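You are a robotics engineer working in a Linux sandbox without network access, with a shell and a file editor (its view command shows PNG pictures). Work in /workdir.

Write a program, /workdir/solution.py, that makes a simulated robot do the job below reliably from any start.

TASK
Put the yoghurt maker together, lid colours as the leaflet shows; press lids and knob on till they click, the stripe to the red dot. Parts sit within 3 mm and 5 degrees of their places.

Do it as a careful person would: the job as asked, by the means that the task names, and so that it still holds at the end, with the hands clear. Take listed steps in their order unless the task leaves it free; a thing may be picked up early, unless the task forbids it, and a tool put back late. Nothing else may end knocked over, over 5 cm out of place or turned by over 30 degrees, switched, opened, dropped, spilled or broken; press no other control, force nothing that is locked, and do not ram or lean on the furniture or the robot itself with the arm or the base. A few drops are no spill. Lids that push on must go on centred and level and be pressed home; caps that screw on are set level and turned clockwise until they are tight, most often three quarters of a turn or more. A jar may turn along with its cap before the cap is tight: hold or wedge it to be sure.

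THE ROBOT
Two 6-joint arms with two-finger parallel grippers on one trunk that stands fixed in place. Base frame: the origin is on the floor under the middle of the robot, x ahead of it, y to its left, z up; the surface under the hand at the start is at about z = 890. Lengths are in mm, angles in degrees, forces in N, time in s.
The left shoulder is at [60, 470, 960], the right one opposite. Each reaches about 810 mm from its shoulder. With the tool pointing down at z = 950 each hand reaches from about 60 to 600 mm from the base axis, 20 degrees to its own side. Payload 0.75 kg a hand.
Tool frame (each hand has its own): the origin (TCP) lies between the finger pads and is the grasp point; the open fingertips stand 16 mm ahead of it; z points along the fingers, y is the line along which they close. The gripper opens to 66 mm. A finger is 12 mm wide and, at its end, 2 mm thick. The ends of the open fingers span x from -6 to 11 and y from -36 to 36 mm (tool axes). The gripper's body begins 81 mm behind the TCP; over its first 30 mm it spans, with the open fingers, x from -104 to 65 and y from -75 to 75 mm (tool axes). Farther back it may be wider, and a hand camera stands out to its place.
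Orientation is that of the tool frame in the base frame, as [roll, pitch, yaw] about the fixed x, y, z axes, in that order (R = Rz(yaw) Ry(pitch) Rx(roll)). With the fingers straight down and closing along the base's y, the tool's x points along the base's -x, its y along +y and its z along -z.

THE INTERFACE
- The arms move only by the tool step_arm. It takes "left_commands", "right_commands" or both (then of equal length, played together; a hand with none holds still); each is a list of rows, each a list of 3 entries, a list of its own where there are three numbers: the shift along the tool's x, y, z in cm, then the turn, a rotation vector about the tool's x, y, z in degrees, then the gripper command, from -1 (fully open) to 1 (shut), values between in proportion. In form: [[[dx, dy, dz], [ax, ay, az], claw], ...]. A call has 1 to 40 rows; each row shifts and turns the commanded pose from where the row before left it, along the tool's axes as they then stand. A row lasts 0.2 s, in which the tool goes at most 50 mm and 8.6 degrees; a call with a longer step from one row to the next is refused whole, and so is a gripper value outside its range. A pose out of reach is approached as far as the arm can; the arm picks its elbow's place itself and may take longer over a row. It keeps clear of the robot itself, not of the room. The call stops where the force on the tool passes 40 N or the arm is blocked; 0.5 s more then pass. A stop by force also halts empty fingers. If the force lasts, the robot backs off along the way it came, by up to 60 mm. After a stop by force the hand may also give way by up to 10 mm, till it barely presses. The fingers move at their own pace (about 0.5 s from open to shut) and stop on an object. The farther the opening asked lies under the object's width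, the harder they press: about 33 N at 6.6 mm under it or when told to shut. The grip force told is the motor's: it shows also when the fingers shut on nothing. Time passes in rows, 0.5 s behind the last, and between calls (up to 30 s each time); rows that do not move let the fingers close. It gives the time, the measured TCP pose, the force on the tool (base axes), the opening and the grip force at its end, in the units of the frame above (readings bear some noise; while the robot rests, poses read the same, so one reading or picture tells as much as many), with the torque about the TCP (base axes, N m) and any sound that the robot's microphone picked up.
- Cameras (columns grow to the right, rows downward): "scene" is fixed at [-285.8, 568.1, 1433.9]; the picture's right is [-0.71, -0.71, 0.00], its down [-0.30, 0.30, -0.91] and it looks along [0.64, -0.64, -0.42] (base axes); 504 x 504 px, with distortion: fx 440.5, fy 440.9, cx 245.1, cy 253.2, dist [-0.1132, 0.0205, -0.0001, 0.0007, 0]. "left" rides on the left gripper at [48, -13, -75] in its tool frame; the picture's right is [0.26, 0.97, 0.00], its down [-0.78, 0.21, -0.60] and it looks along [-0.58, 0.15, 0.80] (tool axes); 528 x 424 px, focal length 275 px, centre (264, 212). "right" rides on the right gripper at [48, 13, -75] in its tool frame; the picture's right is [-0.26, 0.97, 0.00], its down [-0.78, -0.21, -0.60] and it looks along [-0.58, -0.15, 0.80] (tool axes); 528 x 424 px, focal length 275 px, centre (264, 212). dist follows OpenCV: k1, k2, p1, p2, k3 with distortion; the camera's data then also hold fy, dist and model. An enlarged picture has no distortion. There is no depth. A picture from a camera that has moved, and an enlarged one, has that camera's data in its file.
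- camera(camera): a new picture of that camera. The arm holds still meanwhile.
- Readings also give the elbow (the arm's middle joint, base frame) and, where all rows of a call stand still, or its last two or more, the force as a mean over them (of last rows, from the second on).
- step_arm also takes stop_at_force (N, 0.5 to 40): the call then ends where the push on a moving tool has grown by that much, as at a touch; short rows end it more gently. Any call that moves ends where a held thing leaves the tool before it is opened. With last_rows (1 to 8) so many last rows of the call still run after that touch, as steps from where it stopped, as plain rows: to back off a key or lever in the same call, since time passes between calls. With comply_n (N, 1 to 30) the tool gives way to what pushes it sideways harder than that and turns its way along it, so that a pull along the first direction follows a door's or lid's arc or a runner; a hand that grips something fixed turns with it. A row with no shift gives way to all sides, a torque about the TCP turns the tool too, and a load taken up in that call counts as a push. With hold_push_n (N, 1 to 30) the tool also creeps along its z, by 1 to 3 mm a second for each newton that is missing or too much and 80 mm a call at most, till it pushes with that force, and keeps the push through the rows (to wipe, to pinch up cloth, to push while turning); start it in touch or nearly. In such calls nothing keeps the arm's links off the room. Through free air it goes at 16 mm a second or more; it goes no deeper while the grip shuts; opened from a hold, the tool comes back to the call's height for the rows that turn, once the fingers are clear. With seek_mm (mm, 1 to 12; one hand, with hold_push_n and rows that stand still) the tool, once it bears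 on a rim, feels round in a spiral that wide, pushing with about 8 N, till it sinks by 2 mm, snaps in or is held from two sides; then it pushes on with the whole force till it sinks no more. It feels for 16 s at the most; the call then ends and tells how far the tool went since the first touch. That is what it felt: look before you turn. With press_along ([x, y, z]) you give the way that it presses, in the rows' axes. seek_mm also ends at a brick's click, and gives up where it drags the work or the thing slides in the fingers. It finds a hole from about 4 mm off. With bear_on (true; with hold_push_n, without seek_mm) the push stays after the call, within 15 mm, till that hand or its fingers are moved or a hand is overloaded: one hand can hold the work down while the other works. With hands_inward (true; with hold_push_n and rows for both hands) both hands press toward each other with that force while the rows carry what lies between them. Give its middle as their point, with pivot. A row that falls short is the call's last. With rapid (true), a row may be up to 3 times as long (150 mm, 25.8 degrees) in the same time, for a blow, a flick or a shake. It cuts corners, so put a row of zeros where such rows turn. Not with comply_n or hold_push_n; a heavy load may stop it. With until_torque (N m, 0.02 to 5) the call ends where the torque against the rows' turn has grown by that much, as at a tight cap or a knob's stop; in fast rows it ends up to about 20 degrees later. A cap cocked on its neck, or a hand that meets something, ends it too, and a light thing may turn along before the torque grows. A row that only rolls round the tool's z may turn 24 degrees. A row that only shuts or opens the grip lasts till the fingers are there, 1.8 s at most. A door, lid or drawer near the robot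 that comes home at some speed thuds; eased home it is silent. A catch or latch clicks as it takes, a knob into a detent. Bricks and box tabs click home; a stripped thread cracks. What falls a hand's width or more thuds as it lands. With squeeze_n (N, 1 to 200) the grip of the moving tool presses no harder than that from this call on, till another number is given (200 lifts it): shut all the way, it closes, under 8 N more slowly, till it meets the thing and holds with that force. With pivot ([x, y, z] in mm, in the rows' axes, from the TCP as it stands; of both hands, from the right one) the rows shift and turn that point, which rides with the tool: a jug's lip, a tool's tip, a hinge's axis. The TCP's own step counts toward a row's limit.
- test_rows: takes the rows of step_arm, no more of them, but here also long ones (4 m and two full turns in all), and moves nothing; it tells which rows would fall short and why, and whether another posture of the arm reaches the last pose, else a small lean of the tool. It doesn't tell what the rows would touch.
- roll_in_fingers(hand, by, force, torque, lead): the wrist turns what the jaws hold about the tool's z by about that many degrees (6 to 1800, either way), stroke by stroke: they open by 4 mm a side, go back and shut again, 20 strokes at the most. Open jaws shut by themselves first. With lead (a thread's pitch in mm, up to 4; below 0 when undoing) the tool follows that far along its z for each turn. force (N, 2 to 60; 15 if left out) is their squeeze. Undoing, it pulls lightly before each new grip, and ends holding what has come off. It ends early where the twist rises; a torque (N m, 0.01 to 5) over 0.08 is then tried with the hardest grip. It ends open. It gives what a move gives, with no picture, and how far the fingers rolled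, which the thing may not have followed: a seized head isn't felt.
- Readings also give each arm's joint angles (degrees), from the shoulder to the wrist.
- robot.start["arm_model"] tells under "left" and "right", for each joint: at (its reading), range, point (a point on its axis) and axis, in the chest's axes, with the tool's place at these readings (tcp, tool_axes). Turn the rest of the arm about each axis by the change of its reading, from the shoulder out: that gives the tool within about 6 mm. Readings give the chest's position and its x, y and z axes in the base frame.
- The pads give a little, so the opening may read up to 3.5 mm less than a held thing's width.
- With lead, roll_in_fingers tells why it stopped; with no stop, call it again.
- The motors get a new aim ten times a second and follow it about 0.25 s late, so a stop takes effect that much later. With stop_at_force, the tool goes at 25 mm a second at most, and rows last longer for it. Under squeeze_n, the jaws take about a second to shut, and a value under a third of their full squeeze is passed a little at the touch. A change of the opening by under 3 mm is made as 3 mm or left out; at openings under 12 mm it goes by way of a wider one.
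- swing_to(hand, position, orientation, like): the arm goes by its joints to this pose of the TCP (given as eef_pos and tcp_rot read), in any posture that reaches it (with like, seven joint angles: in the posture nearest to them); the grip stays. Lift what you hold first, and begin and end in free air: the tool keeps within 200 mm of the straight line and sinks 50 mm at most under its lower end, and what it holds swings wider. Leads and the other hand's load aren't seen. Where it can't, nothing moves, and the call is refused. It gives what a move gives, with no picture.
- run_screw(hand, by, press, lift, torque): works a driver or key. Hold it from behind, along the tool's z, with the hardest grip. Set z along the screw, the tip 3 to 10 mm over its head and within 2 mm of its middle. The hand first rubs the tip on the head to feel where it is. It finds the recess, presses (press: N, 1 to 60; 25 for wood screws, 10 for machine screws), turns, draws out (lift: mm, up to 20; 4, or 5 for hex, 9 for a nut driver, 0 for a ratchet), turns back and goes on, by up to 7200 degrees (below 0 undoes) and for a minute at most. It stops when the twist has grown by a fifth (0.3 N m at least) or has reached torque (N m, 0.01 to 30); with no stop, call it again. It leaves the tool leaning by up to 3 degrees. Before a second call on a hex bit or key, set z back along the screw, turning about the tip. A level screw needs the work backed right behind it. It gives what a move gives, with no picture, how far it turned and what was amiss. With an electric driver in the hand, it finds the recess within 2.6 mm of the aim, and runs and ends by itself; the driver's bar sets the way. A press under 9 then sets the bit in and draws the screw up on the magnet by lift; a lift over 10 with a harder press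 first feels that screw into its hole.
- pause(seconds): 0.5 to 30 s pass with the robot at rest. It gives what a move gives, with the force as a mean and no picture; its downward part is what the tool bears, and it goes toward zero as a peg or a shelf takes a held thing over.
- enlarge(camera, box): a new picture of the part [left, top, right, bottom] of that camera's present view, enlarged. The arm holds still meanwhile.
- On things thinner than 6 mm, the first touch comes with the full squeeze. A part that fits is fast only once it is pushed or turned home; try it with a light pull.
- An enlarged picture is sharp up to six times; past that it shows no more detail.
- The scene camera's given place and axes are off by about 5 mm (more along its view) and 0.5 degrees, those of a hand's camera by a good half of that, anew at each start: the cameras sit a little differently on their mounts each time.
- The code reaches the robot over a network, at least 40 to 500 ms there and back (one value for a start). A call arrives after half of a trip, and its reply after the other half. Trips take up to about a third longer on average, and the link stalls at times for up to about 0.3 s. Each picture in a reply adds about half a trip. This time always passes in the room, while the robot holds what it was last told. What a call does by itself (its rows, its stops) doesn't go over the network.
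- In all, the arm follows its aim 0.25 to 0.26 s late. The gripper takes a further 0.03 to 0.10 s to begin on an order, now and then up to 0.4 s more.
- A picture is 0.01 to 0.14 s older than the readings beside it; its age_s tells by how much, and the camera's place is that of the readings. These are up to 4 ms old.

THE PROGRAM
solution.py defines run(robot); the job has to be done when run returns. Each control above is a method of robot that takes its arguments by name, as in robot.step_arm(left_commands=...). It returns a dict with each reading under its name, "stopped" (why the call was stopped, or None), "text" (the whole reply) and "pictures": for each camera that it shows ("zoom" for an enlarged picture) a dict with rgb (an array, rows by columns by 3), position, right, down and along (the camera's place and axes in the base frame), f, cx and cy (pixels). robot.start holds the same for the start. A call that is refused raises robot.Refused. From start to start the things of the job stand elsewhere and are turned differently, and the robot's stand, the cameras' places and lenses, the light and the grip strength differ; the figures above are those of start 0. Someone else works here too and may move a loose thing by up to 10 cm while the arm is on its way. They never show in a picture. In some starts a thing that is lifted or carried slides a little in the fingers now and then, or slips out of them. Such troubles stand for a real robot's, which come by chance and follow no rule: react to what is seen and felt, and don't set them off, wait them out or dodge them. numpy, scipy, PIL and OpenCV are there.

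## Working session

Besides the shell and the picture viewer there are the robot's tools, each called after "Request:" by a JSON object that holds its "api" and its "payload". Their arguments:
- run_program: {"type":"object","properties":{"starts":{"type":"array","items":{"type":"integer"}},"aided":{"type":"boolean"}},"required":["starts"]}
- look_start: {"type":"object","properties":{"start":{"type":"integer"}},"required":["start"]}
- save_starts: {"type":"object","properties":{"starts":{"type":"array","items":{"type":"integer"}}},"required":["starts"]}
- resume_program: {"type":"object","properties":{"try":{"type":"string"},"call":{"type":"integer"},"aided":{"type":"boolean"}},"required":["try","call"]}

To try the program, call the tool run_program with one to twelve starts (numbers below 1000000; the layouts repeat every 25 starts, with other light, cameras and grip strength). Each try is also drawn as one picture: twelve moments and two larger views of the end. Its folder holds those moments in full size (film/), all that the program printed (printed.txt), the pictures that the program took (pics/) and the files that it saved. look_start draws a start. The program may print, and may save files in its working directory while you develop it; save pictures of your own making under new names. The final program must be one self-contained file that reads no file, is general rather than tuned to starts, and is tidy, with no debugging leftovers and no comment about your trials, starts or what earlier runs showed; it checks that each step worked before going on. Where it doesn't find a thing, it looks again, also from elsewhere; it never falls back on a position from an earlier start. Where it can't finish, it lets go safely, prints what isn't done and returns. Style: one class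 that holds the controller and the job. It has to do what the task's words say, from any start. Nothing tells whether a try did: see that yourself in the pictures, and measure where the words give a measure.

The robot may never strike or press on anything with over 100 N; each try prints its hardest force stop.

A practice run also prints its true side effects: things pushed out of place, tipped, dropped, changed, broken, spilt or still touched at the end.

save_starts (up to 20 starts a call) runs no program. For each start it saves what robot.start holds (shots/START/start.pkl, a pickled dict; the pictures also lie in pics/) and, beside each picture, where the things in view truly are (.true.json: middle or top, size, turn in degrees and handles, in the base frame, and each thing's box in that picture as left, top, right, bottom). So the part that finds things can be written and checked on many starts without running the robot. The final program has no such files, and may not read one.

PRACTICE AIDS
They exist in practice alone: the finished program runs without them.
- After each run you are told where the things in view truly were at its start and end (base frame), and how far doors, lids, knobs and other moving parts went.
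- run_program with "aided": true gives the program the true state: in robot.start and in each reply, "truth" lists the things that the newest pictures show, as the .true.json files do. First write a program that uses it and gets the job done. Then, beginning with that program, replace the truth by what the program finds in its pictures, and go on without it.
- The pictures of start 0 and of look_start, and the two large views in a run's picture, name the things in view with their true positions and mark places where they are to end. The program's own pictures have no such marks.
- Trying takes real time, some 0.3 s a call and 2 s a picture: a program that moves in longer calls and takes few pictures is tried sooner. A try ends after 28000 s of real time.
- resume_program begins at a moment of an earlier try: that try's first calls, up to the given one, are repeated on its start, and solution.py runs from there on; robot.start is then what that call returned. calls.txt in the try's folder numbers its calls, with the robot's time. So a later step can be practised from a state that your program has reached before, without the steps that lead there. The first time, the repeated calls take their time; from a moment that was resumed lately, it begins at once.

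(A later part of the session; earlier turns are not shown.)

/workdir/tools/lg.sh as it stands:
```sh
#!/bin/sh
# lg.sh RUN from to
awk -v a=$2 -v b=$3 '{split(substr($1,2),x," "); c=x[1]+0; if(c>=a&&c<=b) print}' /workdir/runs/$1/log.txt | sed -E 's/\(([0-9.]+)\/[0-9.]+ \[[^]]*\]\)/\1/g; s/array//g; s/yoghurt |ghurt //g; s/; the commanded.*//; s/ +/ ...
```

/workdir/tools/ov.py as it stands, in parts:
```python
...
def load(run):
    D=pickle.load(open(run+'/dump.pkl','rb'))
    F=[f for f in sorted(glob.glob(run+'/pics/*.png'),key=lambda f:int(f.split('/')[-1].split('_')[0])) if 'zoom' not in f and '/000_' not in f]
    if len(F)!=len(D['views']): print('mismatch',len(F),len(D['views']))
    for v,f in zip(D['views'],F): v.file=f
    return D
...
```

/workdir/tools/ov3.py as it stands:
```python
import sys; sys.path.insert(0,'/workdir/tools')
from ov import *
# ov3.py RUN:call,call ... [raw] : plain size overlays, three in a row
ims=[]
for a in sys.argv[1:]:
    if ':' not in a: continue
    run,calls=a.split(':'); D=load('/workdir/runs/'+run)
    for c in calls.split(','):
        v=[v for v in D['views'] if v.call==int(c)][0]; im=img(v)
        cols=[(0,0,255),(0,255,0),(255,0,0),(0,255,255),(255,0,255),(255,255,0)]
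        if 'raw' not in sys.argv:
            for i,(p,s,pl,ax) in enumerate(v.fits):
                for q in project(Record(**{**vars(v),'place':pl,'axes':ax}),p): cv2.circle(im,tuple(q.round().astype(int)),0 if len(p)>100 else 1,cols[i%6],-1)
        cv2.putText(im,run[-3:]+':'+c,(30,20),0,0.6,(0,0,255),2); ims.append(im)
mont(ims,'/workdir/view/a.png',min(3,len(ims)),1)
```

View /workdir/view/a.png

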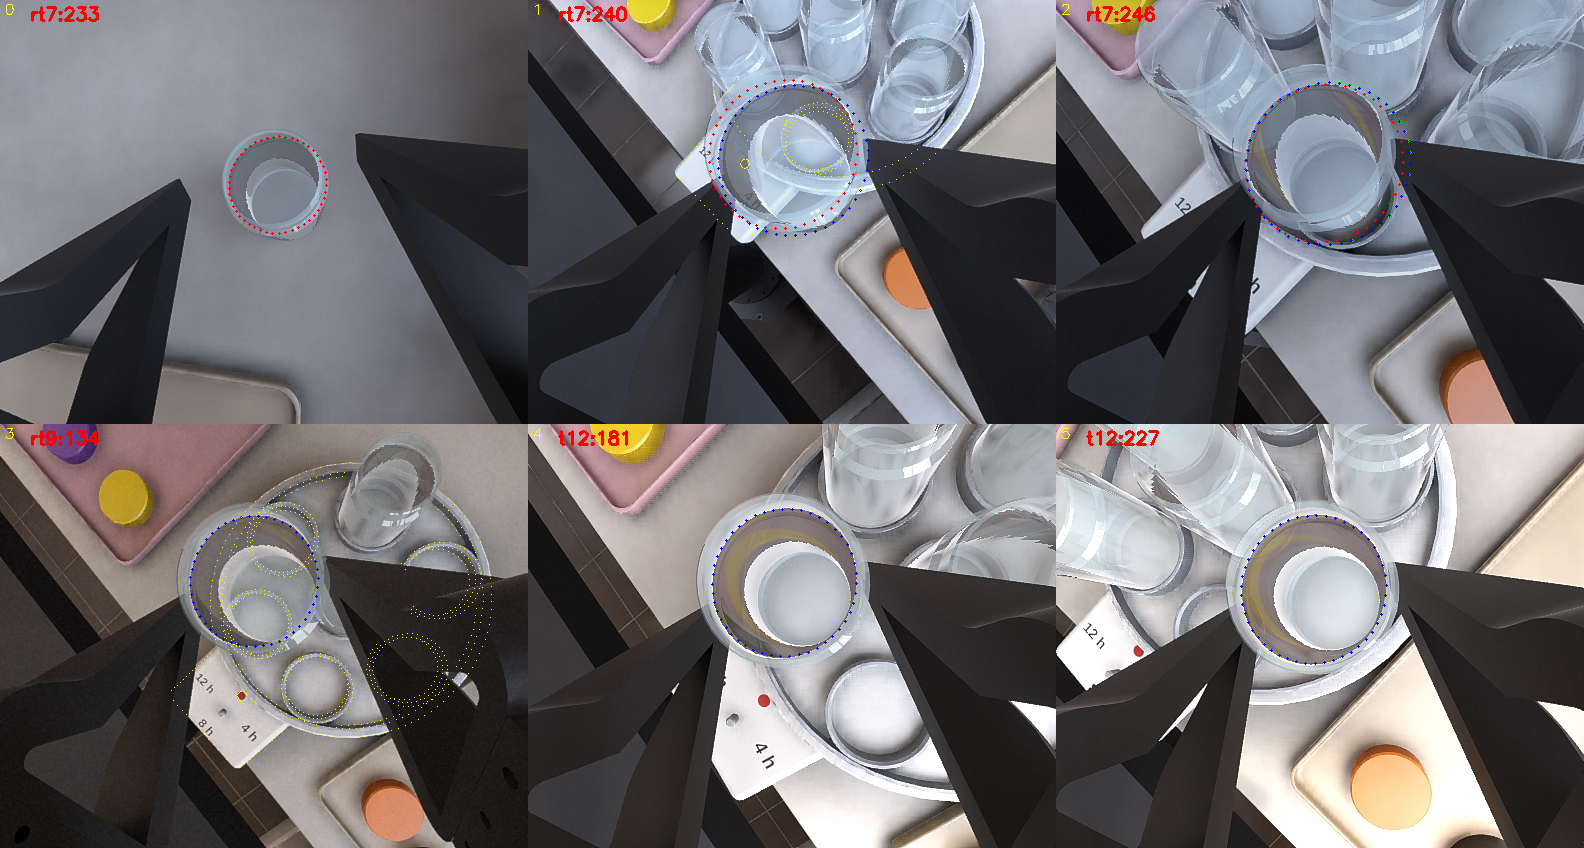

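```bash
cd /workdir && c=$(grep '== jar 4' runs/027_start12/log.txt | sed -E 's/\[([0-9]+).*/\1/'); tools/lg.sh 027_start12 $c $((c+45)) 160 | tail -n +3 | head -22; echo; c=$(grep '== the blue' runs/027_start0/log.txt | sed -E 's/\[([0-9]+).*/\1/'); tools/lg.sh 027_start0 $((c+1)) $((c+20)) 160 | head -9
```

```text
[233 469] spot [ -0.08 -71.38] 4.629544409145171
[233 469] == jar 4
[236 477] measure jar True [ 773.81 -391.51 962.01] d [-1.19 -0.51 0.01] 0.52 TRUE jar [775.0, -388.0] yaw -16.0 tilt 0 z [890.0, 958.0]
[238 480] measure jar True [ 773.64 -391.8 961.9 ] d [-0.17 -0.29 -0.11] 0.46 TRUE jar [775.0, -388.0] yaw -16.0 tilt 0 z [890.0, 958.0]
[238 480] hover [ 773.64 -391.8 937.9 ] calls 0 miss [-0.05 -0.16] h 37.0 tilt 42 
[239 484] lower right none calls 1 above -2.2 miss [0.29 1.2 ] F [-34.2, -1.7, -3.8]
[240 485] grip 47.6 moved [0.52 0.11 0.04]
[244 496] load [17.68 3.04 -8.42] d [-1.51 3.04 -0.18] at [ 362.69 -117.36 1085.45] 0.44 0.43 0.43 TRUE jar [359.0, -110.0] yaw 28.0 tilt 0 z [1013.0, 1081.0]
[244 496] base (([462.86, -40.63, 936. ]), -4.6, ([-0., -0.])) 0.80 ('TRUE', ([458.89, -38.61]), -5.0)
[252 511] hover [397.81 -71.48 933. ] calls 8 miss [0.36 1.28] h 14.5 tilt 42 
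[253 511] load [18.41 3.61 -9.85] d [ 0.73 0.58 -1.44] at [ 397.16 -72.03 1017.34] 0.43 0.40 0.38 TRUE jar [394.0, -63.0] yaw 27.0 tilt 2 z [943.0, 1013.0]
[255 517] lower right jar calls 2 above 18.9 miss [5.72 4.5 ] F [-6.9, -8.1, 14.2]
[258 522] hover [397.81 -71.48 933. ] calls 2 miss [-0.49 0.06] h 10.2 tilt 42 
[259 522] load [ 19.06 5.17 -15.56] d [ 0.64 1.55 -5.71] at [ 394.73 -75.52 1015.82] 0.38 0.38 0.54 TRUE jar [392.0, -63.0] yaw 28.0 tilt 1 z [937.0, 1007.0]
[265 533] hover [397.81 -71.48 933. ] calls 6 miss [0.18 0.46] h 13.6 tilt 42 
[266 533] load [ 19.66 6.15 -18.26] d [ 0.6 0.98 -2.7 ] at [ 395.73 -72.67 1017.23] 0.47 0.47 0.47 TRUE jar [393.0, -59.0] yaw 29.0 tilt 2 z [936.0, 1006.0]
[272 544] hover [397.81 -71.48 933. ] calls 6 miss [ 1.51 -0.05] h 15.4 tilt 42 
[273 544] load [ 19.94 6.19 -19.57] d [ 0.29 0.04 -1.31] at [ 396.68 -72.9 1017.73] 0.49 0.49 0.49 TRUE jar [394.0, -58.0] yaw 28.0 tilt 2 z [936.0, 1005.0]
[275 550] lower right jar calls 2 above 26.6 miss [7.16 7.09] F [-11.7, -12.1, 17.1]
[277 554] hover [397.81 -71.48 933. ] calls 1 miss [ 0.26 -0.13] h 16.2 tilt 42 
[278 554] load [ 19.72 5.66 -20.01] d [-0.22 -0.53 -0.44] at [ 395.39 -72.69 1017.55] 0.51 0.50 0.50 TRUE jar [392.0, -58.0] yaw 29.0 tilt 1 z [936.0, 1005.0]

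[418 803] measure lid True [ 469.51 -462.37 908.51] d [ 1.51 -0.37 1.51] 0.86 TRUE e jar lid [468.0, -461.0] yaw 67.0 tilt 0 z [894.0, 907.0]
[420 806] measure lid True [ 470.09 -462.2 908.73] d [0.57 0.17 0.22] 0.86 TRUE e jar lid [468.0, -461.0] yaw 67.0 tilt 0 z [894.0, 907.0]
[420 806] hover [ 470.09 -462.2 903.23] calls 0 miss [-0.09 -0.27] h 21.4 tilt 34 
[422 810] lower right none calls 2 above 4.1 miss [ 1.81 -1.04] F [-8.1, -0.2, 8.5]
[422 810] !! SETBACK RuntimeError: the fingers met something on their way down
[427 819] measure lid True [ 470.25 -461.96 908.62] d [ 0.17 0.24 -0.11] 0.86 TRUE e jar lid [469.0, -461.0] yaw 67.0 tilt 0 z [894.0, 907.0]
[429 822] measure lid True [ 470.56 -462.18 908.61] d [ 0.31 -0.22 -0.01] 0.86 TRUE e jar lid [469.0, -461.0] yaw 67.0 tilt 0 z [894.0, 907.0]
[429 822] hover [ 470.56 -462.18 903.11] calls 0 miss [0.05 0.26] h 20.8 tilt 34 
[431 826] lower right none calls 2 above 4.3 miss [ 1.88 -0.48] F [-8.8, 0.7, 8.6]
```

```bash
cd /workdir && c=$(grep '== the blue' runs/027_start8/log.txt | sed -E 's/\[([0-9]+).*/\1/'); tools/lg.sh 027_start8 $((c+1)) $((c+70)) 130 | grep -E "hover|lower|land" | head -16; echo;  c=$(grep '== the knob' runs/027_start8/log.txt | sed -E 's/\[([0-9]+).*/\1/'); tools/lg.sh 027_start8 $((c+1)) 1200 190 | grep -E "measure|SETB|survey|drift|land|press|NEWP| base|grip" | sed -E "s/'(jar|orange|blue|green|black)': \[[^]]*\],?//g" | head -50
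```

```text
[500 836] hover [ 462.97 -432.09 904.17] calls 5 miss [0.21 0.38] h 21.7 tilt 34 
[501 839] lower right none calls 1 above 0.2 miss [1.28 2.1 ] F [-5.0, 0.7, 3.2]
[514 862] hover [486.06 15.23 994. ] calls 8 miss [ 0.66 -1.4 ] h 10.7 tilt 35 
[517 866] lower right lid calls 2 above 3.0 miss [ 4.5 -3.75] F [-6.6, -8.0, 0.9]
[525 877] hover [486.06 15.23 994. ] calls 7 miss [ 1.02 -2.14] h 11.6 tilt 35 
[527 879] lower right lid calls 1 above 0.9 miss [ 2.31 -3.13] F [-7.2, -9.0, -1.4]
[529 882] hover [486.06 15.23 994. ] calls 1 miss [-0.25 -0.08] h 14.4 tilt 35 
[531 885] lower right lid calls 1 above -1.8 miss [ 1.25 -1.65] F [-10.4, -11.8, -1.7]
[536 892] hover [486.06 15.23 994. ] calls 4 miss [ 0.17 -0.1 ] h 13.6 tilt 35 
[538 894] lower right lid calls 1 above -1.0 miss [ 1.92 -2.17] F [-15.7, -14.9, -4.9]
[540 897] hover [486.06 15.23 994. ] calls 1 miss [ 0.18 -0.44] h 13.0 tilt 35 
[543 900] lower right lid calls 2 above 0.2 miss [ 3.8 -5.07] F [6.9, 7.8, 6.4]
[550 910] hover [486.06 15.23 994. ] calls 6 miss [ 0.81 -0.01] h 14.0 tilt 35 
[552 912] lower right lid calls 1 above -1.4 miss [ 2.66 -1.63] F [-7.9, -8.7, -0.6]
[559 923] hover [486.06 15.23 994. ] calls 6 miss [ 1.66 -2.63] h 10.6 tilt 35 

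[686 1117] measure knob True [ 475.26 -327.93 918.57] d [0.26 0.07 0.57] 0.74 
[688 1120] measure knob False [ 475.26 -327.93 918.57] d [0. 0. 0.] 0.29 
[688 1120] !! SETBACK RuntimeError: the part is not where it was seen
[702 1139] survey right { 'knob': [(475, -327, 0.89), (240, -278, 0.55)]}
[705 1149] measure knob True [ 475.39 -328.36 919.74] d [ 0.39 -1.36 1.74] 0.74 
[707 1151] measure knob False [ 475.39 -328.36 919.74] d [0. 0. 0.] 0.29 
[707 1151] !! SETBACK RuntimeError: the part is not where it was seen
[720 1169] survey right { 'knob': [(475, -328, 0.9), (276, -164, 0.54)]}
[723 1179] measure knob True [ 475.09 -328.38 919.41] d [ 0.09 -0.38 1.41] 0.76 
[725 1181] measure knob True [ 475.01 -328.76 920.75] d [-0.08 -0.38 1.34] 0.69 
[727 1183] measure knob True [ 475.24 -328.53 921.19] d [0.24 0.23 0.44] 0.68 
[731 1190] grip 10.9 moved [0.3 0.1 0.1]
[735 1201] base (([482.02, -57.92, 937.13]), -4.4, ([-0., 0.])) 0.78 ('TRUE', ([485.89, -60.61]), -5.0)
[741 1208] drift [-0.42 1.04 0. ]
[803 1291] land knob False calls 62
[870 1380] land knob False calls 67
[927 1456] land knob False calls 57
[989 1539] land knob False calls 62
[1049 1619] land knob False calls 60
[1056 1638] !! SETBACK RuntimeError: the knob did not click
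[1060 1644] measure knob True [ 473.69 -327.41 919.7 ] d [-0.4 2.26 1.7 ] 0.74 
[1062 1647] measure knob False [ 473.69 -327.41 919.7 ] d [0. 0. 0.] 0.29 
[1062 1647] !! SETBACK RuntimeError: the part is not where it was seen
[1075 1664] survey right { 'knob': [(473, -327, 0.89), (251, -235, 0.56)]}
[1078 1674] measure knob True [ 473.25 -327.6 921.04] d [ 0.25 -0.6 3.04] 0.74 
[1080 1677] measure knob False [ 473.25 -327.6 921.04] d [0. 0. 0.] 0.26 
[1080 1677] !! SETBACK RuntimeError: the part is not where it was seen
[1093 1694] survey right { 'knob': [(473, -326, 0.88), (245, -276, 0.59)]}
[1096 1704] measure knob True [ 473.16 -327.72 920.62] d [ 0.16 -1.72 2.62] 0.76 
[1098 1706] measure knob False [ 473.16 -327.72 920.62] d [0. 0. 0.] 0.27 
[1098 1706] !! SETBACK RuntimeError: the part is not where it was seen
[1111 1724] survey right { 'knob': [(474, -327, 0.92), (276, -164, 0.53)]}
[1114 1734] measure knob True [ 473.34 -327.49 920.15] d [-0.66 -0.49 2.15] 0.73 
[1116 1736] measure knob False [ 473.34 -327.49 920.15] d [0. 0. 0.] 0.26 
[1116 1736] !! SETBACK RuntimeError: the part is not where it was seen
[1129 1754] survey right { 'knob': [(473, -326, 0.88), (251, -234, 0.63)]}
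[1132 1763] measure knob True [ 473.62 -327.7 920.59] d [ 0.62 -1.7 2.59] 0.72 
[1134 1766] measure knob False [ 473.62 -327.7 920.59] d [0. 0. 0.] 0.44 
[1134 1766] !! SETBACK RuntimeError: the part is not where it was seen
```

```bash
cd /workdir && cat tools/mv2.py; python3 tools/mv2.py runs/027_start8 509 543 | cut -c1-200
```

```text
import sys; sys.path.insert(0,'/workdir/tools')
from ov import *
np.set_printoptions(linewidth=250,suppress=True,precision=2)
D=load(sys.argv[1]); a,b=int(sys.argv[2]),int(sys.argv[3])
for m in D['moves']:
    if a<=m['call']<=b: print(m['call'],'want',m['goal']-m['q0'],'err',m['q']-m['goal'],'lead',m['aim']-m['q'],'tip',m['p']-m['pg'],'ex',m['ex'][:,0],m['ex'][:,2])
509 want [-0.22  0.86  0.36  0.    0.    0.  ] err [ 0.22  0.53 -0.59 -1.03  0.28  1.14] lead [-0.36  0.43  0.4   0.29 -0.15 -0.4 ] tip [ 1.24  0.37 -2.77] ex [0.04 0.07] [-0.61 -0.73]
510 want [-0.33 -0.39  0.33  1.39  0.   -1.32] err [ 0.19 -0.04 -0.13 -0.39 -0.04  0.64] lead [-0.46 -1.67  0.3   0.64  0.17 -0.74] tip [-0.4   0.86  1.32] ex [-0.1   0.07] [-0.61 -0.38]
511 want [-0.08  0.    0.15  0.    0.    0.  ] err [-0.13  0.    0.9  -0.84 -0.11  0.69] lead [-0.25 -0.52 -0.65  0.22  0.24 -0.13] tip [ 1.56 -4.33 -6.84] ex [-0.21  0.07] [-0.61 -0.3 ]
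512 want [ 0.02  0.   -0.77  1.24  0.   -1.32] err [ 0.2  -0.06 -0.63  0.2  -0.08 -0.32] lead [ 0.04 -0.46 -0.53  0.28  0.22 -0.17] tip [-0.84  3.19  5.66] ex [-0.13  0.07] [-0.61 -0.84]
513 want [-0.25  0.    0.72  0.    0.    0.  ] err [ 0.    0.04 -0.71 -0.98  0.22  0.78] lead [-0.31 -0.56  0.42  0.3  -0.09 -0.13] tip [ 3.01 -1.16  3.75] ex [-0.13 -0.05] [-0.23 -0.84]
514 want [0.27 0.   0.43 0.   0.   0.  ] err [-0.01 -0.06  0.38 -0.42 -0.22  0.56] lead [ 0.13 -0.47 -0.24 -0.27  0.35  0.08] tip [ 0.78 -1.28 -1.93] ex [-0.13 -0.05] [-0.23 -0.41]
516 want [0.  1.1 0.  0.  0.  0. ] err [-0.1  -0.42  0.09 -0.45 -0.45  0.18] lead [ 0.01  1.06 -0.52 -0.24  0.58  0.47] tip [ 2.5  -1.22  4.84] ex [-0.13 -0.05] [-0.23 -0.64]
517 want [0.   0.43 0.   0.   0.   0.  ] err [ 0.03 -0.22 -0.14 -0.75  0.07  0.49] lead [-0.12  0.86 -0.29  0.07  0.06  0.16] tip [ 1.46 -1.37  3.  ] ex [-0.13 -0.05] [-0.23 -0.64]
518 want [ 0.   -0.89  0.    0.    0.    0.  ] err [ 0.03  0.18 -0.23 -0.78  0.16  0.81] lead [-0.12 -1.87 -0.21  0.1  -0.03 -0.17] tip [ 1.69 -1.21 -1.04] ex [-0.13 -0.05] [-0.23 -0.64]
519 want [-0.24 -0.01  0.02  3.31  0.27 -2.68] err [-0.1  -0.01 -0.06 -0.13 -0.22  0.1 ] lead [-0.21 -0.51 -0.38  0.5   0.42 -0.4 ] tip [ 1.74 -0.48  0.91] ex [-0.13 -0.05] [-0.23 -0.64]
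520 want [0.14 0.   0.27 0.   0.   0.  ] err [ 0.12  0.01  0.34 -0.86 -0.4   0.75] lead [-0.   -0.53 -0.43  0.19  0.6  -0.12] tip [ 1.22 -0.78 -2.2 ] ex [-0.08 -0.05] [-0.23 -0.64]
521 want [-0.15 -0.28  0.06  0.99  0.    0.  ] err [-0.08  0.15 -0.34  0.2   0.35  0.67] lead [-0.17 -1.84  0.05  0.2  -0.15 -0.04] tip [ 0.18 -0.09  0.24] ex [-0.08 -0.12] [-0.23 -0.84]
522 want [ 0.02  0.    0.02  0.    0.   -1.53] err [-0.09 -0.17  0.06 -0.93  0.09  0.03] lead [ 0.01 -0.4  -0.49  0.2   0.11 -0.36] tip [ 2.38 -3.02  0.78] ex [-0.03 -0.12] [-0.23 -0.64]
523 want [ 0.35  0.   -0.19  0.    0.    0.  ] err [-0.01  0.05 -0.71 -0.7   0.39  0.68] lead [ 0.06 -0.61 -0.07 -0.03 -0.19 -0.05] tip [ 2.08 -0.93  3.53] ex [-0.03 -0.12] [-0.23 -0.64]
524 want [-0.22  0.35  0.36  1.42  0.    0.  ] err [ 0.01  0.08 -0.35 -0.11  0.16  0.61] lead [-0.21  0.56  0.26  0.4   0.04  0.01] tip [0.51 0.21 1.29] ex [-0.03 -0.12] [ 0.2  -0.64]
525 want [ 0.02  0.    0.19  0.    0.   -1.32] err [ 0.01 -0.1   0.11 -0.74  0.14 -0.25] lead [ 0.04 -0.49  0.02  0.05  0.06 -0.09] tip [ 0.95 -2.03 -0.39] ex [-0.03 -0.12] [ 0.2  -0.43]
527 want [0.   1.01 0.   0.   0.   0.  ] err [ 0.   -0.14  0.04 -0.87 -0.03  0.83] lead [-0.08  0.74 -0.19  0.18  0.23 -0.13] tip [ 1.93 -2.    0.89] ex [-0.03 -0.13] [ 0.2  -0.49]
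528 want [ 0.   -1.07  0.    0.    0.    0.  ] err [ 0.04 -0.24  0.03 -0.89  0.15  0.77] lead [-0.12 -1.52 -0.18  0.2   0.05 -0.07] tip [ 1.15 -2.16  1.77] ex [-0.03 -0.13] [ 0.2  -0.49]
529 want [-0.23  0.5  -0.34  2.72  0.   -1.53] err [ 0.02 -0.37  0.32  0.01 -0.25  0.04] lead [-0.22  0.97 -0.67  0.34  0.45 -0.23] tip [-0.4  -0.24  2.39] ex [-0.03 -0.13] [ 0.2  -0.49]
531 want [0.   1.37 0.   0.   0.   0.  ] err [ 0.06 -0.02  0.23 -1.08 -0.14  0.91] lead [-0.14  0.84 -0.47  0.38  0.34 -0.22] tip [ 1.87 -2.11 -1.79] ex [-0.04 -0.13] [ 0.01 -0.49]
532 want [ 0.   -1.31  0.    0.    0.    0.  ] err [ 0.07 -0.11 -0.11 -0.91  0.3   0.82] lead [-0.15 -1.66 -0.13  0.22 -0.1  -0.13] tip [ 0.96 -1.93  1.01] ex [-0.04 -0.13] [ 0.01 -0.49]
533 want [-0.21  0.38 -0.3   2.03  0.   -1.89] err [-0.08  0.46 -0.65  0.14  0.3  -0.11] lead [-0.13  0.35  0.11  0.21 -0.11 -0.09] tip [ 1.14  0.66 -1.01] ex [-0.04 -0.13] [ 0.01 -0.49]
534 want [ 0.06 -0.76  1.29  0.   -0.94  0.  ] err [-0.04 -0.17 -0.24 -1.01  0.13  0.71] lead [ 0.08 -1.61  0.29  0.29 -0.06 -0.  ] tip [ 2.64 -2.39  2.79] ex [ 0.01 -0.13] [ 0.4  -0.49]
535 want [0.32 0.   0.06 0.   0.   0.  ] err [ 0.22  0.01  0.19 -1.19 -0.1   1.18] lead [-0.15 -0.57  0.01  0.47  0.26 -0.47] tip [ 0.76 -1.09 -1.9 ] ex [ 0.01 -0.1 ] [ 0.4  -0.35]
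536 want [-0.46  0.   -0.05  2.05  0.   -1.79] err [ 0.03 -0.02  0.1  -0.16 -0.12 -0.03] lead [-0.2  -0.54 -0.26  0.46  0.28 -0.13] tip [ 0.16 -0.07 -0.33] ex [ 0.01 -0.23] [ 0.4  -0.47]
538 want [0.   1.33 0.   0.   0.   0.  ] err [-0.07 -0.08  0.24 -0.66 -0.1   0.47] lead [-0.05  0.62 -0.31 -0.03  0.26  0.24] tip [ 1.82 -2.28 -1.  ] ex [-0.01 -0.23] [ 0.33 -0.47]
539 want [ 0.   -1.24  0.    0.    0.    0.  ] err [-0.07 -0.2   0.03 -0.86  0.16  0.6 ] lead [-0.06 -1.47 -0.1   0.16 -0.    0.11] tip [ 1.94 -2.86  1.21] ex [-0.01 -0.23] [ 0.33 -0.47]
540 want [ 0.08  0.37 -0.29  1.68  0.   -1.14] err [ 0.01  0.13 -0.51 -0.25  0.56  0.34] lead [-0.08  0.41  0.29  0.6  -0.4  -0.5 ] tip [ 0.16 -0.46  0.98] ex [-0.01 -0.23] [ 0.33 -0.47]
542 want [0.   1.24 0.   0.   0.   0.  ] err [-0.02 -0.54  0.4  -1.07 -0.21  0.87] lead [-0.11  1.   -0.31  0.41  0.37 -0.25] tip [ 2.07 -3.16  3.02] ex [-0.01 -0.24] [ 0.64 -0.47]
543 want [0.   0.27 0.   0.   0.   0.  ] err [ 0.01 -0.15  0.21 -0.72 -0.19  0.42] lead [-0.14  0.61 -0.13  0.06  0.35  0.19] tip [ 1.46 -1.58  0.19] ex [-0.01 -0.24] [ 0.64 -0.47]
```

```bash
cd /workdir && cat > tools/t12.py <<'EOF'
import sys,pickle,glob,numpy as np
np.set_printoptions(linewidth=250,suppress=True,precision=2)
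for run in sys.argv[1:]:
    D=pickle.load(open(run+'/dump.pkl','rb'))
    M=[m for m in D['moves'] if m['side']=='right' and m['free']]
    W=np.array([m['goal']-m['q0'] for m in M]); L=np.array([m['aim']-m['q'] for m in M]); E=np.array([m['ex'] for m in M])
    f=lambda sel:np.array([np.median(L[sel[:,j],j]) for j in range(6)])
    print(run[-8:],'fwd',f(W>1.5),'back',f(W<-1.5),'| max|ex|',np.abs(E).max((0,1)))
EOF
python3 tools/t12.py runs/026_start[1-5] runs/027_start*; python3 - <<'EOF'
import pickle,numpy as np
np.set_printoptions(linewidth=250,suppress=True,precision=2)
D=pickle.load(open('/workdir/runs/027_start8/dump.pkl','rb'))
for m in D['moves']:
    if 470<m['call']<515 and m['side']=='right': print(m['call'],m['q'].round(0),'want',(m['goal']-m['q0'])[3:],'lead',(m['aim']-m['q'])[3:],'ex',m['ex'][:,3],m['ex'][:,5])
EOF
```

```text
6_start1 fwd [ 0.13 -0.23  0.05  0.12  0.19  0.18] back [-0.1  -1.94 -0.81 -0.04 -0.39 -0.07] | max|ex| [0.24 1.1  0.96 0.95 0.55 0.78]
6_start2 fwd [ 0.13 -0.24  0.1   0.12 -0.02  0.18] back [-0.13 -2.03 -0.76 -0.12 -0.28 -0.14] | max|ex| [0.29 1.13 0.77 0.62 0.55 0.65]
6_start3 fwd [ 0.14 -0.17 -0.03  0.09  0.13  0.18] back [-0.14 -2.09 -0.8  -0.1  -0.25 -0.06] | max|ex| [0.21 1.35 1.07 0.8  0.7  0.97]
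6_start4 fwd [ 0.14 -0.21  0.01  0.15  0.13  0.14] back [-0.1  -2.   -0.88 -0.09 -0.3  -0.11] | max|ex| [0.3  1.3  1.12 0.81 0.52 0.73]
6_start5 fwd [ 0.15 -0.24  0.07  0.11  0.09  0.09] back [-0.13 -2.03 -0.92  0.03 -0.37  0.03] | max|ex| [0.2  1.2  1.41 0.96 0.64 0.89]
7_start0 fwd [ 0.2  -0.16  0.07  0.14  0.19  0.18] back [-0.08 -1.89 -0.96 -0.02 -0.38 -0.01] | max|ex| [0.19 1.03 0.76 0.82 0.5  0.79]
_start10 fwd [ 0.14 -0.22  0.06  0.14  0.11  0.15] back [-0.12 -2.15 -0.89  0.01 -0.28 -0.11] | max|ex| [0.28 1.37 1.02 1.03 0.59 0.76]
_start11 fwd [ 0.11 -0.18  0.04  0.03  0.12  0.05] back [-0.17 -1.93 -0.93  0.03 -0.24  0.1 ] | max|ex| [0.2  1.2  0.85 0.78 0.52 0.67]
_start12 fwd [0.1  0.05 0.11 0.16 0.18 0.09] back [-0.12 -1.45 -0.75 -0.   -0.31 -0.19] | max|ex| [0.51 3.23 0.97 1.37 1.17 0.89]
7_start6 fwd [ 0.08 -0.22  0.01  0.1   0.07  0.12] back [-0.11 -1.98 -0.79 -0.02 -0.38 -0.12] | max|ex| [0.32 1.32 1.31 0.98 0.54 0.81]
7_start7 fwd [ 0.12 -0.13  0.16  0.16  0.13  0.05] back [-0.13 -2.25 -0.69  0.06 -0.39 -0.15] | max|ex| [1.28 1.72 1.13 0.99 0.77 0.7 ]
7_start8 fwd [ 0.23  0.34 -0.04  0.11  0.35  0.34] back [ 0.14 -1.34 -1.03 -0.43 -0.13  0.11] | max|ex| [0.95 1.21 1.14 2.14 0.95 1.76]
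7_start9 fwd [ 0.09  0.7   0.    0.    0.34 -0.11] back [ 0.02 -0.18 -0.83  0.53 -0.13  0.15] | max|ex| [0.66 1.16 1.25 1.78 1.17 1.32]
478 [ 44.   4.  94.  12.  43. 158.] want [  0.67 -21.11  -0.97] lead [ 0.21  0.22 -0.41] ex [ 0.29 -0.68] [0.46 0.06]
481 [ 44.   8.  92.  12.  44. 159.] want [0.   1.67 0.  ] lead [ 0.15  0.42 -0.15] ex [ 0.29 -0.41] [0.15 0.06]
482 [ 44.   8.  92.  11.  44. 159.] want [0. 0. 0.] lead [ 0.27  0.02 -0.08] ex [ 0.29 -0.41] [0.15 0.06]
483 [ 44.   9.  92.  11.  44. 160.] want [0. 0. 0.] lead [ 0.36  0.25 -0.6 ] ex [ 0.29 -0.41] [0.15 0.06]
484 [ 44.   9.  92.  12.  44. 159.] want [ 1.24  0.   -1.36] lead [ 0.37  0.16 -0.48] ex [ 0.29 -0.41] [0.15 0.06]
485 [ 44.  10.  93.  12.  43. 159.] want [0. 0. 0.] lead [ 0.18  0.55 -0.04] ex [ 0.29 -0.21] [-0.02  0.06]
489 [ 44.   7.  92.  12.  43. 158.] want [0. 0. 0.] lead [-0.03 -0.05  0.07] ex [ 0.29 -0.21] [-0.02  0.06]
491 [ -9.  -9. 114.  37.  51. 106.] want [ 22.68   8.35 -50.32] lead [-2.03  0.24  1.75] ex [ 0.29 -0.21] [-0.02  0.06]
492 [ -9.  -4. 123.  46.  40.  93.] want [  6.67 -10.94 -10.61] lead [-2.13 -0.15  1.83] ex [ 0.29 -0.51] [0.28 0.06]
494 [ -8.   1. 123.  46.  41.  95.] want [-2.45  0.32  2.38] lead [-2.36 -0.01  1.52] ex [ 0.29 -0.81] [0.58 0.06]
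496 [ -9.   1. 122.  46.  41.  95.] want [-2.13  0.    1.01] lead [-2.33 -0.23  1.78] ex [-0.01 -0.81] [0.58 0.36]
497 [ -9.   1. 122.  45.  41.  95.] want [-1.87  0.    1.07] lead [-2.3  -0.12  2.16] ex [-0.31 -0.81] [0.58 0.96]
498 [ -9.   1. 122.  45.  41.  94.] want [-1.53  0.    0.  ] lead [-2.8  -0.17  2.19] ex [-0.61 -0.81] [0.58 1.47]
499 [ -9.   1. 122.  45.  41.  96.] want [-1.73  0.    2.02] lead [-2.37 -0.18  1.99] ex [-0.91 -0.81] [0.58 1.47]
500 [ -9.   1. 122.  44.  42.  95.] want [-1.01  0.    0.  ] lead [-2.16 -0.09  1.73] ex [-1.21 -0.81] [0.58 1.52]
501 [ -9.   4. 122.  45.  42.  94.] want [0. 0. 0.] lead [-1.98 -0.02  1.7 ] ex [-1.51 -0.81] [0.58 1.52]
503 [ -9.   2. 122.  46.  42.  93.] want [0. 0. 0.] lead [-1.95 -0.29  1.68] ex [-1.51 -0.81] [0.58 1.52]
504 [ -9.  -7. 110.  35.  58. 111.] want [-11.3   15.72  17.21] lead [-2.22 -0.09  1.93] ex [-1.51 -0.81] [0.58 1.52]
505 [ 46.  22.  69.   9.  55. 163.] want [-23.48  -2.33  50.13] lead [ 0.5   0.17 -0.47] ex [-1.59 -0.81] [0.58 1.54]
507 [ 46.  36.  47.  10.  61. 163.] want [ 1.5   6.73 -0.42] lead [ 0.3   0.63 -0.15] ex [-1.29 -0.81] [0.58 1.24]
508 [ 46.  35.  50.  10.  59. 162.] want [ 0.96 -2.23 -0.98] lead [ 0.39  0.29 -0.18] ex [-1.29 -0.42] [0.35 1.24]
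509 [ 46.  37.  50.   9.  59. 163.] want [0. 0. 0.] lead [ 0.29 -0.15 -0.4 ] ex [-1.29 -0.2 ] [0.24 1.24]
510 [ 46.  36.  50.  10.  59. 163.] want [ 1.39  0.   -1.32] lead [ 0.64  0.17 -0.74] ex [-1.29 -0.2 ] [0.24 1.24]
511 [ 46.  36.  51.   9.  59. 163.] want [0. 0. 0.] lead [ 0.22  0.24 -0.13] ex [-1.29  0.04] [-0.14  1.24]
512 [ 46.  36.  50.  11.  59. 162.] want [ 1.24  0.   -1.32] lead [ 0.28  0.22 -0.17] ex [-1.29  0.04] [-0.14  1.24]
513 [ 46.  36.  50.  10.  59. 163.] want [0. 0. 0.] lead [ 0.3  -0.09 -0.13] ex [-1.29 -0.09] [0.05 1.24]
514 [ 46.  36.  51.   9.  59. 163.] want [0. 0. 0.] lead [-0.27  0.35  0.08] ex [-1.29 -0.09] [0.05 1.24]
```

```bash
cd /workdir && grep -h "passed its limit" -B2 runs/027_start8/log.txt | cut -c1-150; cat > tools/t13.py <<'EOF'
import sys,pickle,glob,numpy as np
np.set_printoptions(linewidth=250,suppress=True,precision=2)
M=[]
for run in sys.argv[1:]:
    D=pickle.load(open(run+'/dump.pkl','rb'))
    for m in D['moves']: m['run']=run; M.append(m)
M=[m for m in M if m['free']]
W=np.array([m['goal']-m['q0'] for m in M]); L=np.array([m['aim']-m['q'] for m in M]); Er=np.array([m['q']-m['goal'] for m in M]); Mv=np.array([m['q']-m['q0'] for m in M])
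R=np.array([np.hypot(*(m['p']-m['sh'])[:2]) for m in M]); small=np.abs(W).max(1)<3
rs=lambda x:1.48*np.median(np.abs(x-np.median(x)))
for j in range(6):
    for s in (1,-1):
        o='J%d %+d'%(j+1,s)
        for lo,hi in ((0.02,0.25),(0.25,0.6),(0.6,1.5),(1.5,5),(5,200)):
            k=(s*W[:,j]>lo)&(s*W[:,j]<=hi)&(small|(lo>1))
            o+=' | n%4d lead %5.2f±%.2f err %5.2f±%.2f'%(k.sum(),np.median(L[k,j]),rs(L[k,j]),np.median(Er[k,j]),rs(Er[k,j])) if k.sum()>5 else ' |'+' '*37
        print(o)
    k=(np.abs(W[:,j])<=0.02)&small; print('J%d  0 | n%4d lead %5.2f±%.2f err %5.2f±%.2f rms %.2f'%(j+1,k.sum(),np.median(L[k,j]),rs(L[k,j]),np.median(Er[k,j]),rs(Er[k,j]),np.sqrt((Er[k,j]**2).mean())))
for j in (1,2):
  for s in (1,-1):
    print('J',j+1,s,[(r,round(float(np.median(L[k,j])),2),round(float(rs(L[k,j])),2)) for r in (350,450,550,650) for k in [(s*W[:,j]>0.25)&(s*W[:,j]<2.5)&small&(abs(R-r)<50)] if k.sum()>4])
EOF
python3 tools/t13.py runs/026_start[1-5] runs/027_start{0,6,10,11}
```

```text
[446 736]  lower right none calls 1 above 2.0 miss [1.34 0.22] F [-18.5, -15.7, -4.3]
[447 739]   press moved [ 0.44  0.04 -0.66] F [-18.8, -15.7, 10.6] False
[448 741]   TEXT step_arm ['heard: snap', 'stops so far: 1, the hardest at 40 N', 'stopped in row 5 (right hand): the force on the tool passed its lim
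J1 +1 | n 434 lead  0.12±0.07 err -0.00±0.07 | n  31 lead  0.17±0.08 err -0.03±0.12 |                                      | n  54 lead  0.11±0.08 err  0.00±0.11 | n 304 lead  0.15±0.12 err -0.02±0.14
J1 -1 | n 472 lead -0.11±0.07 err  0.02±0.07 | n  28 lead -0.19±0.12 err  0.07±0.07 |                                      | n  21 lead -0.11±0.15 err -0.03±0.15 | n 287 lead -0.12±0.16 err -0.01±0.17
J1  0 | n 208 lead  0.01±0.05 err  0.00±0.04 rms 0.04
J2 +1 | n  18 lead -0.33±0.17 err  0.16±0.22 | n 104 lead -0.21±0.28 err  0.03±0.29 | n  12 lead -0.21±0.04 err -0.13±0.21 | n 269 lead -0.17±0.18 err -0.07±0.18 | n 548 lead -0.21±0.26 err  0.07±0.29
J2 -1 | n  23 lead -2.48±0.25 err  0.01±0.08 | n 126 lead -2.75±0.23 err  0.12±0.22 | n  29 lead -2.60±0.33 err  0.11±0.33 | n 160 lead -2.43±0.40 err  0.13±0.28 | n 352 lead -1.54±0.49 err  0.03±0.32
J2  0 | n 773 lead -1.38±0.20 err -0.01±0.04 rms 0.05
J3 +1 | n 303 lead -0.11±0.21 err  0.03±0.20 | n 165 lead -0.07±0.26 err  0.02±0.30 | n  72 lead  0.01±0.25 err -0.08±0.39 | n 154 lead  0.02±0.32 err -0.09±0.31 | n 493 lead  0.03±0.21 err -0.04±0.30
J3 -1 | n 297 lead -0.72±0.21 err -0.04±0.20 | n 156 lead -0.81±0.26 err  0.04±0.28 | n  49 lead -0.98±0.37 err  0.17±0.44 | n 129 lead -0.93±0.28 err  0.16±0.37 | n 646 lead -0.87±0.33 err  0.07±0.37
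J3  0 | n  61 lead -0.41±0.11 err -0.02±0.09 rms 0.11
J4 +1 | n  23 lead  0.12±0.21 err  0.05±0.24 | n  29 lead  0.23±0.21 err -0.12±0.26 | n  42 lead  0.28±0.31 err -0.22±0.42 | n 213 lead  0.12±0.28 err -0.01±0.27 | n 211 lead  0.15±0.28 err  0.06±0.36
J4 -1 | n  30 lead  0.04±0.18 err -0.02±0.26 | n  37 lead -0.00±0.23 err -0.04±0.41 | n  37 lead -0.07±0.22 err  0.16±0.38 | n 176 lead -0.02±0.25 err -0.01±0.27 | n 199 lead -0.04±0.23 err -0.02±0.33
J4  0 | n 966 lead  0.07±0.14 err  0.01±0.14 rms 0.20
J5 +1 | n  11 lead  0.13±0.25 err  0.05±0.18 | n  12 lead  0.10±0.16 err  0.10±0.13 | n  55 lead  0.18±0.34 err -0.16±0.32 | n 211 lead  0.08±0.32 err  0.02±0.33 | n 518 lead  0.12±0.27 err -0.00±0.31
J5 -1 | n  12 lead -0.09±0.18 err -0.17±0.15 | n  15 lead -0.13±0.20 err -0.34±0.25 | n  54 lead -0.43±0.26 err  0.12±0.34 | n 160 lead -0.26±0.30 err -0.00±0.33 | n 489 lead -0.34±0.25 err  0.02±0.29
J5  0 | n 930 lead -0.10±0.18 err -0.01±0.17 rms 0.22
J6 +1 | n  10 lead  0.10±0.19 err  0.00±0.28 | n  37 lead  0.24±0.29 err -0.07±0.37 | n  49 lead  0.25±0.25 err -0.08±0.34 | n 201 lead  0.12±0.26 err  0.01±0.29 | n 248 lead  0.17±0.28 err  0.03±0.32
J6 -1 | n  22 lead  0.00±0.39 err -0.03±0.29 | n  27 lead -0.13±0.31 err  0.09±0.37 | n  59 lead -0.26±0.37 err  0.22±0.49 | n 273 lead -0.03±0.29 err -0.05±0.31 | n 213 lead -0.07±0.37 err -0.07±0.42
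J6  0 | n 964 lead  0.00±0.16 err  0.00±0.15 rms 0.22
J 2 1 [(350, 0.05, 0.18), (450, -0.1, 0.15), (550, -0.19, 0.12), (650, -0.25, 0.26)]
J 2 -1 [(450, -2.63, 0.15), (550, -2.56, 0.26), (650, -2.85, 0.23)]
J 3 1 [(450, -0.05, 0.24), (550, -0.01, 0.27), (650, -0.06, 0.29)]
J 3 -1 [(450, -0.81, 0.29), (550, -0.85, 0.23), (650, -0.8, 0.33)]
```

```bash
cd /workdir && cat >> tools/t13.py <<'EOF'
print('----')
Q=np.array([m['q'] for m in M]); side=np.array([m['side']=='left' for m in M]); held=np.array([m['held'] for m in M])
for j in (1,2):
 for s in (1,-1):
  for lo,hi in ((0.25,2.5),(2.5,200)):
    print('J',j+1,s,lo,[(r,int(k.sum()),round(float(np.median(L[k,j])),2),round(float(rs(L[k,j])),2)) for r in (330,390,450,510,570,630,690) for k in [(s*W[:,j]>lo)&(s*W[:,j]<hi)&(abs(R-r)<30)] if k.sum()>4])
for nm,k0 in (('left',side),('right',~side),('held',held)):
  print(nm,*[np.array([np.median(L[k0&(s*W[:,j]>0.1)&(s*W[:,j]<4),j]) for j in range(6)]) for s in (1,-1)])
EOF
python3 tools/t13.py runs/026_start[1-5] runs/027_start{0,6,10,11} | sed -n '/----/,$p'
```

```text
----
J 2 1 0.25 [(330, 8, 0.17, 0.25), (390, 16, -0.02, 0.09), (450, 26, -0.15, 0.23), (510, 100, -0.16, 0.15), (570, 93, -0.26, 0.15), (630, 106, -0.25, 0.21), (690, 11, -0.51, 0.28)]
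J 2 1 2.5 [(330, 36, 0.09, 0.14), (390, 70, -0.03, 0.16), (450, 105, -0.08, 0.18), (510, 134, -0.16, 0.17), (570, 178, -0.27, 0.18), (630, 159, -0.36, 0.24), (690, 18, -0.53, 0.31)]
J 2 -1 0.25 [(330, 13, -1.26, 0.11), (450, 5, -2.18, 0.11), (510, 64, -2.52, 0.3), (570, 105, -2.49, 0.24), (630, 130, -2.84, 0.23), (690, 20, -3.12, 0.44)]
J 2 -1 2.5 [(330, 153, -1.24, 0.16), (390, 67, -1.61, 0.19), (450, 85, -1.93, 0.29), (510, 77, -2.2, 0.18), (570, 52, -2.44, 0.23), (630, 13, -3.2, 0.2)]
J 3 1 0.25 [(330, 15, 0.06, 0.18), (390, 10, 0.04, 0.12), (450, 13, 0.03, 0.14), (510, 53, -0.16, 0.21), (570, 105, -0.01, 0.28), (630, 121, -0.07, 0.27), (690, 17, -0.01, 0.68)]
J 3 1 2.5 [(330, 157, 0.04, 0.16), (390, 74, 0.04, 0.17), (450, 96, 0.0, 0.23), (510, 99, 0.0, 0.23), (570, 82, 0.07, 0.26), (630, 81, 0.12, 0.42), (690, 13, -0.18, 0.51)]
J 3 -1 0.25 [(330, 10, -0.79, 0.08), (390, 15, -0.75, 0.14), (450, 24, -0.83, 0.15), (510, 73, -0.8, 0.27), (570, 84, -0.92, 0.25), (630, 104, -0.84, 0.33), (690, 23, -0.65, 0.44)]
J 3 -1 2.5 [(330, 20, -0.89, 0.2), (390, 39, -0.88, 0.15), (450, 77, -0.79, 0.22), (510, 157, -0.87, 0.28), (570, 215, -0.88, 0.35), (630, 190, -0.91, 0.47), (690, 16, -1.07, 0.7)]
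left [ 0.13 -0.21 -0.04  0.1   0.11  0.14] [-0.12 -2.7  -0.78  0.02 -0.34 -0.02]
right [ 0.13 -0.22 -0.07  0.14  0.1   0.15] [-0.13 -2.56 -0.81 -0.01 -0.24 -0.11]
held [ 0.13 -0.3  -0.08  0.16  0.05  0.11] [-0.15 -2.72 -0.79  0.03 -0.4  -0.13]
```

```bash
cd /workdir && python3 tools/ov3.py 027_start8:686,688,727 027_start0:418,420 027_start9:183,200 2>&1 | tail -1; grep -E "^\[(18[0-9]|19[0-9]|20[0-9]) " runs/027_start9/log.txt | cut -c1-140 | tail -7; python3 tools/ov3.py 027_start8:686,688,727 027_start0:418,420
```

```text
IndexError: list index out of range
[181 306]  grip 49.0 moved [-0.04  0.65 -0.12]
[183 310]   #NEWPLACE yoghurt jar [539.0, -259.0, 919.0] 68.0 90
[183 310]   TEXT step_arm ['stopped in row 8 (right hand): the held thing left the tool; the commanded pose is now the measured one']
[183 310] !! SETBACK RuntimeError: the right arm stopped: stopped in row 8 (right hand): the held thing left the tool; the commanded pose is
[197 330] survey right {'blue': [(461, -391, 0.91)], 'green': [(381, -391, 0.85)], 'orange': [(381, -221, 0.8)], 'black': [(366, -293, 0.76)
[200 341]  measure yoghurt jar False [ 258. -295.  962.] d [0. 0. 0.] (0.20/0.45 [-0.2  0.5  0. ]) (0.19/1.00 [-1.7 -1.4 -0. ]) (0.20/1.00 [
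[200 341] !! SETBACK RuntimeError: the part is not where it was seen
```

View /workdir/view/a.png

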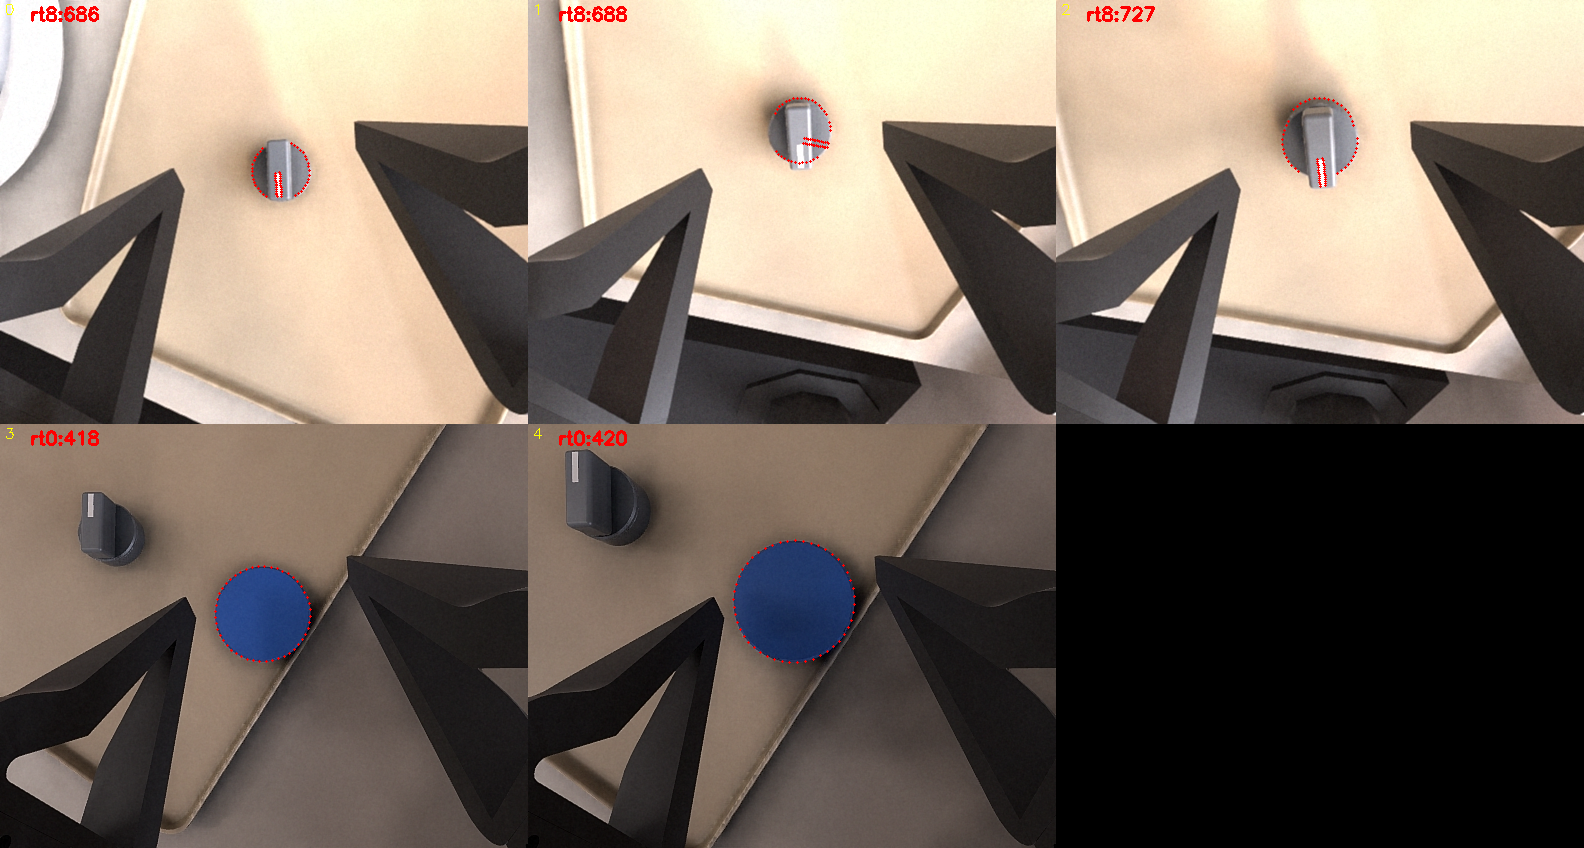

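```bash
cd /workdir && python3 - <<'EOF'
import sys; sys.path.insert(0,'tools')
from ov import *
for r,a,b in (('026_start0',208,223),('027_start9',183,198)):
    D=load('runs/'+r); print([v.call for v in D['views'] if a<v.call<b])
EOF
python3 tools/ov3.py 026_start0:216,218,222 027_start9:191,193,195 raw
```

```text
[212, 214, 216, 218, 220, 222]
[187, 189, 191, 193, 195, 197]
```

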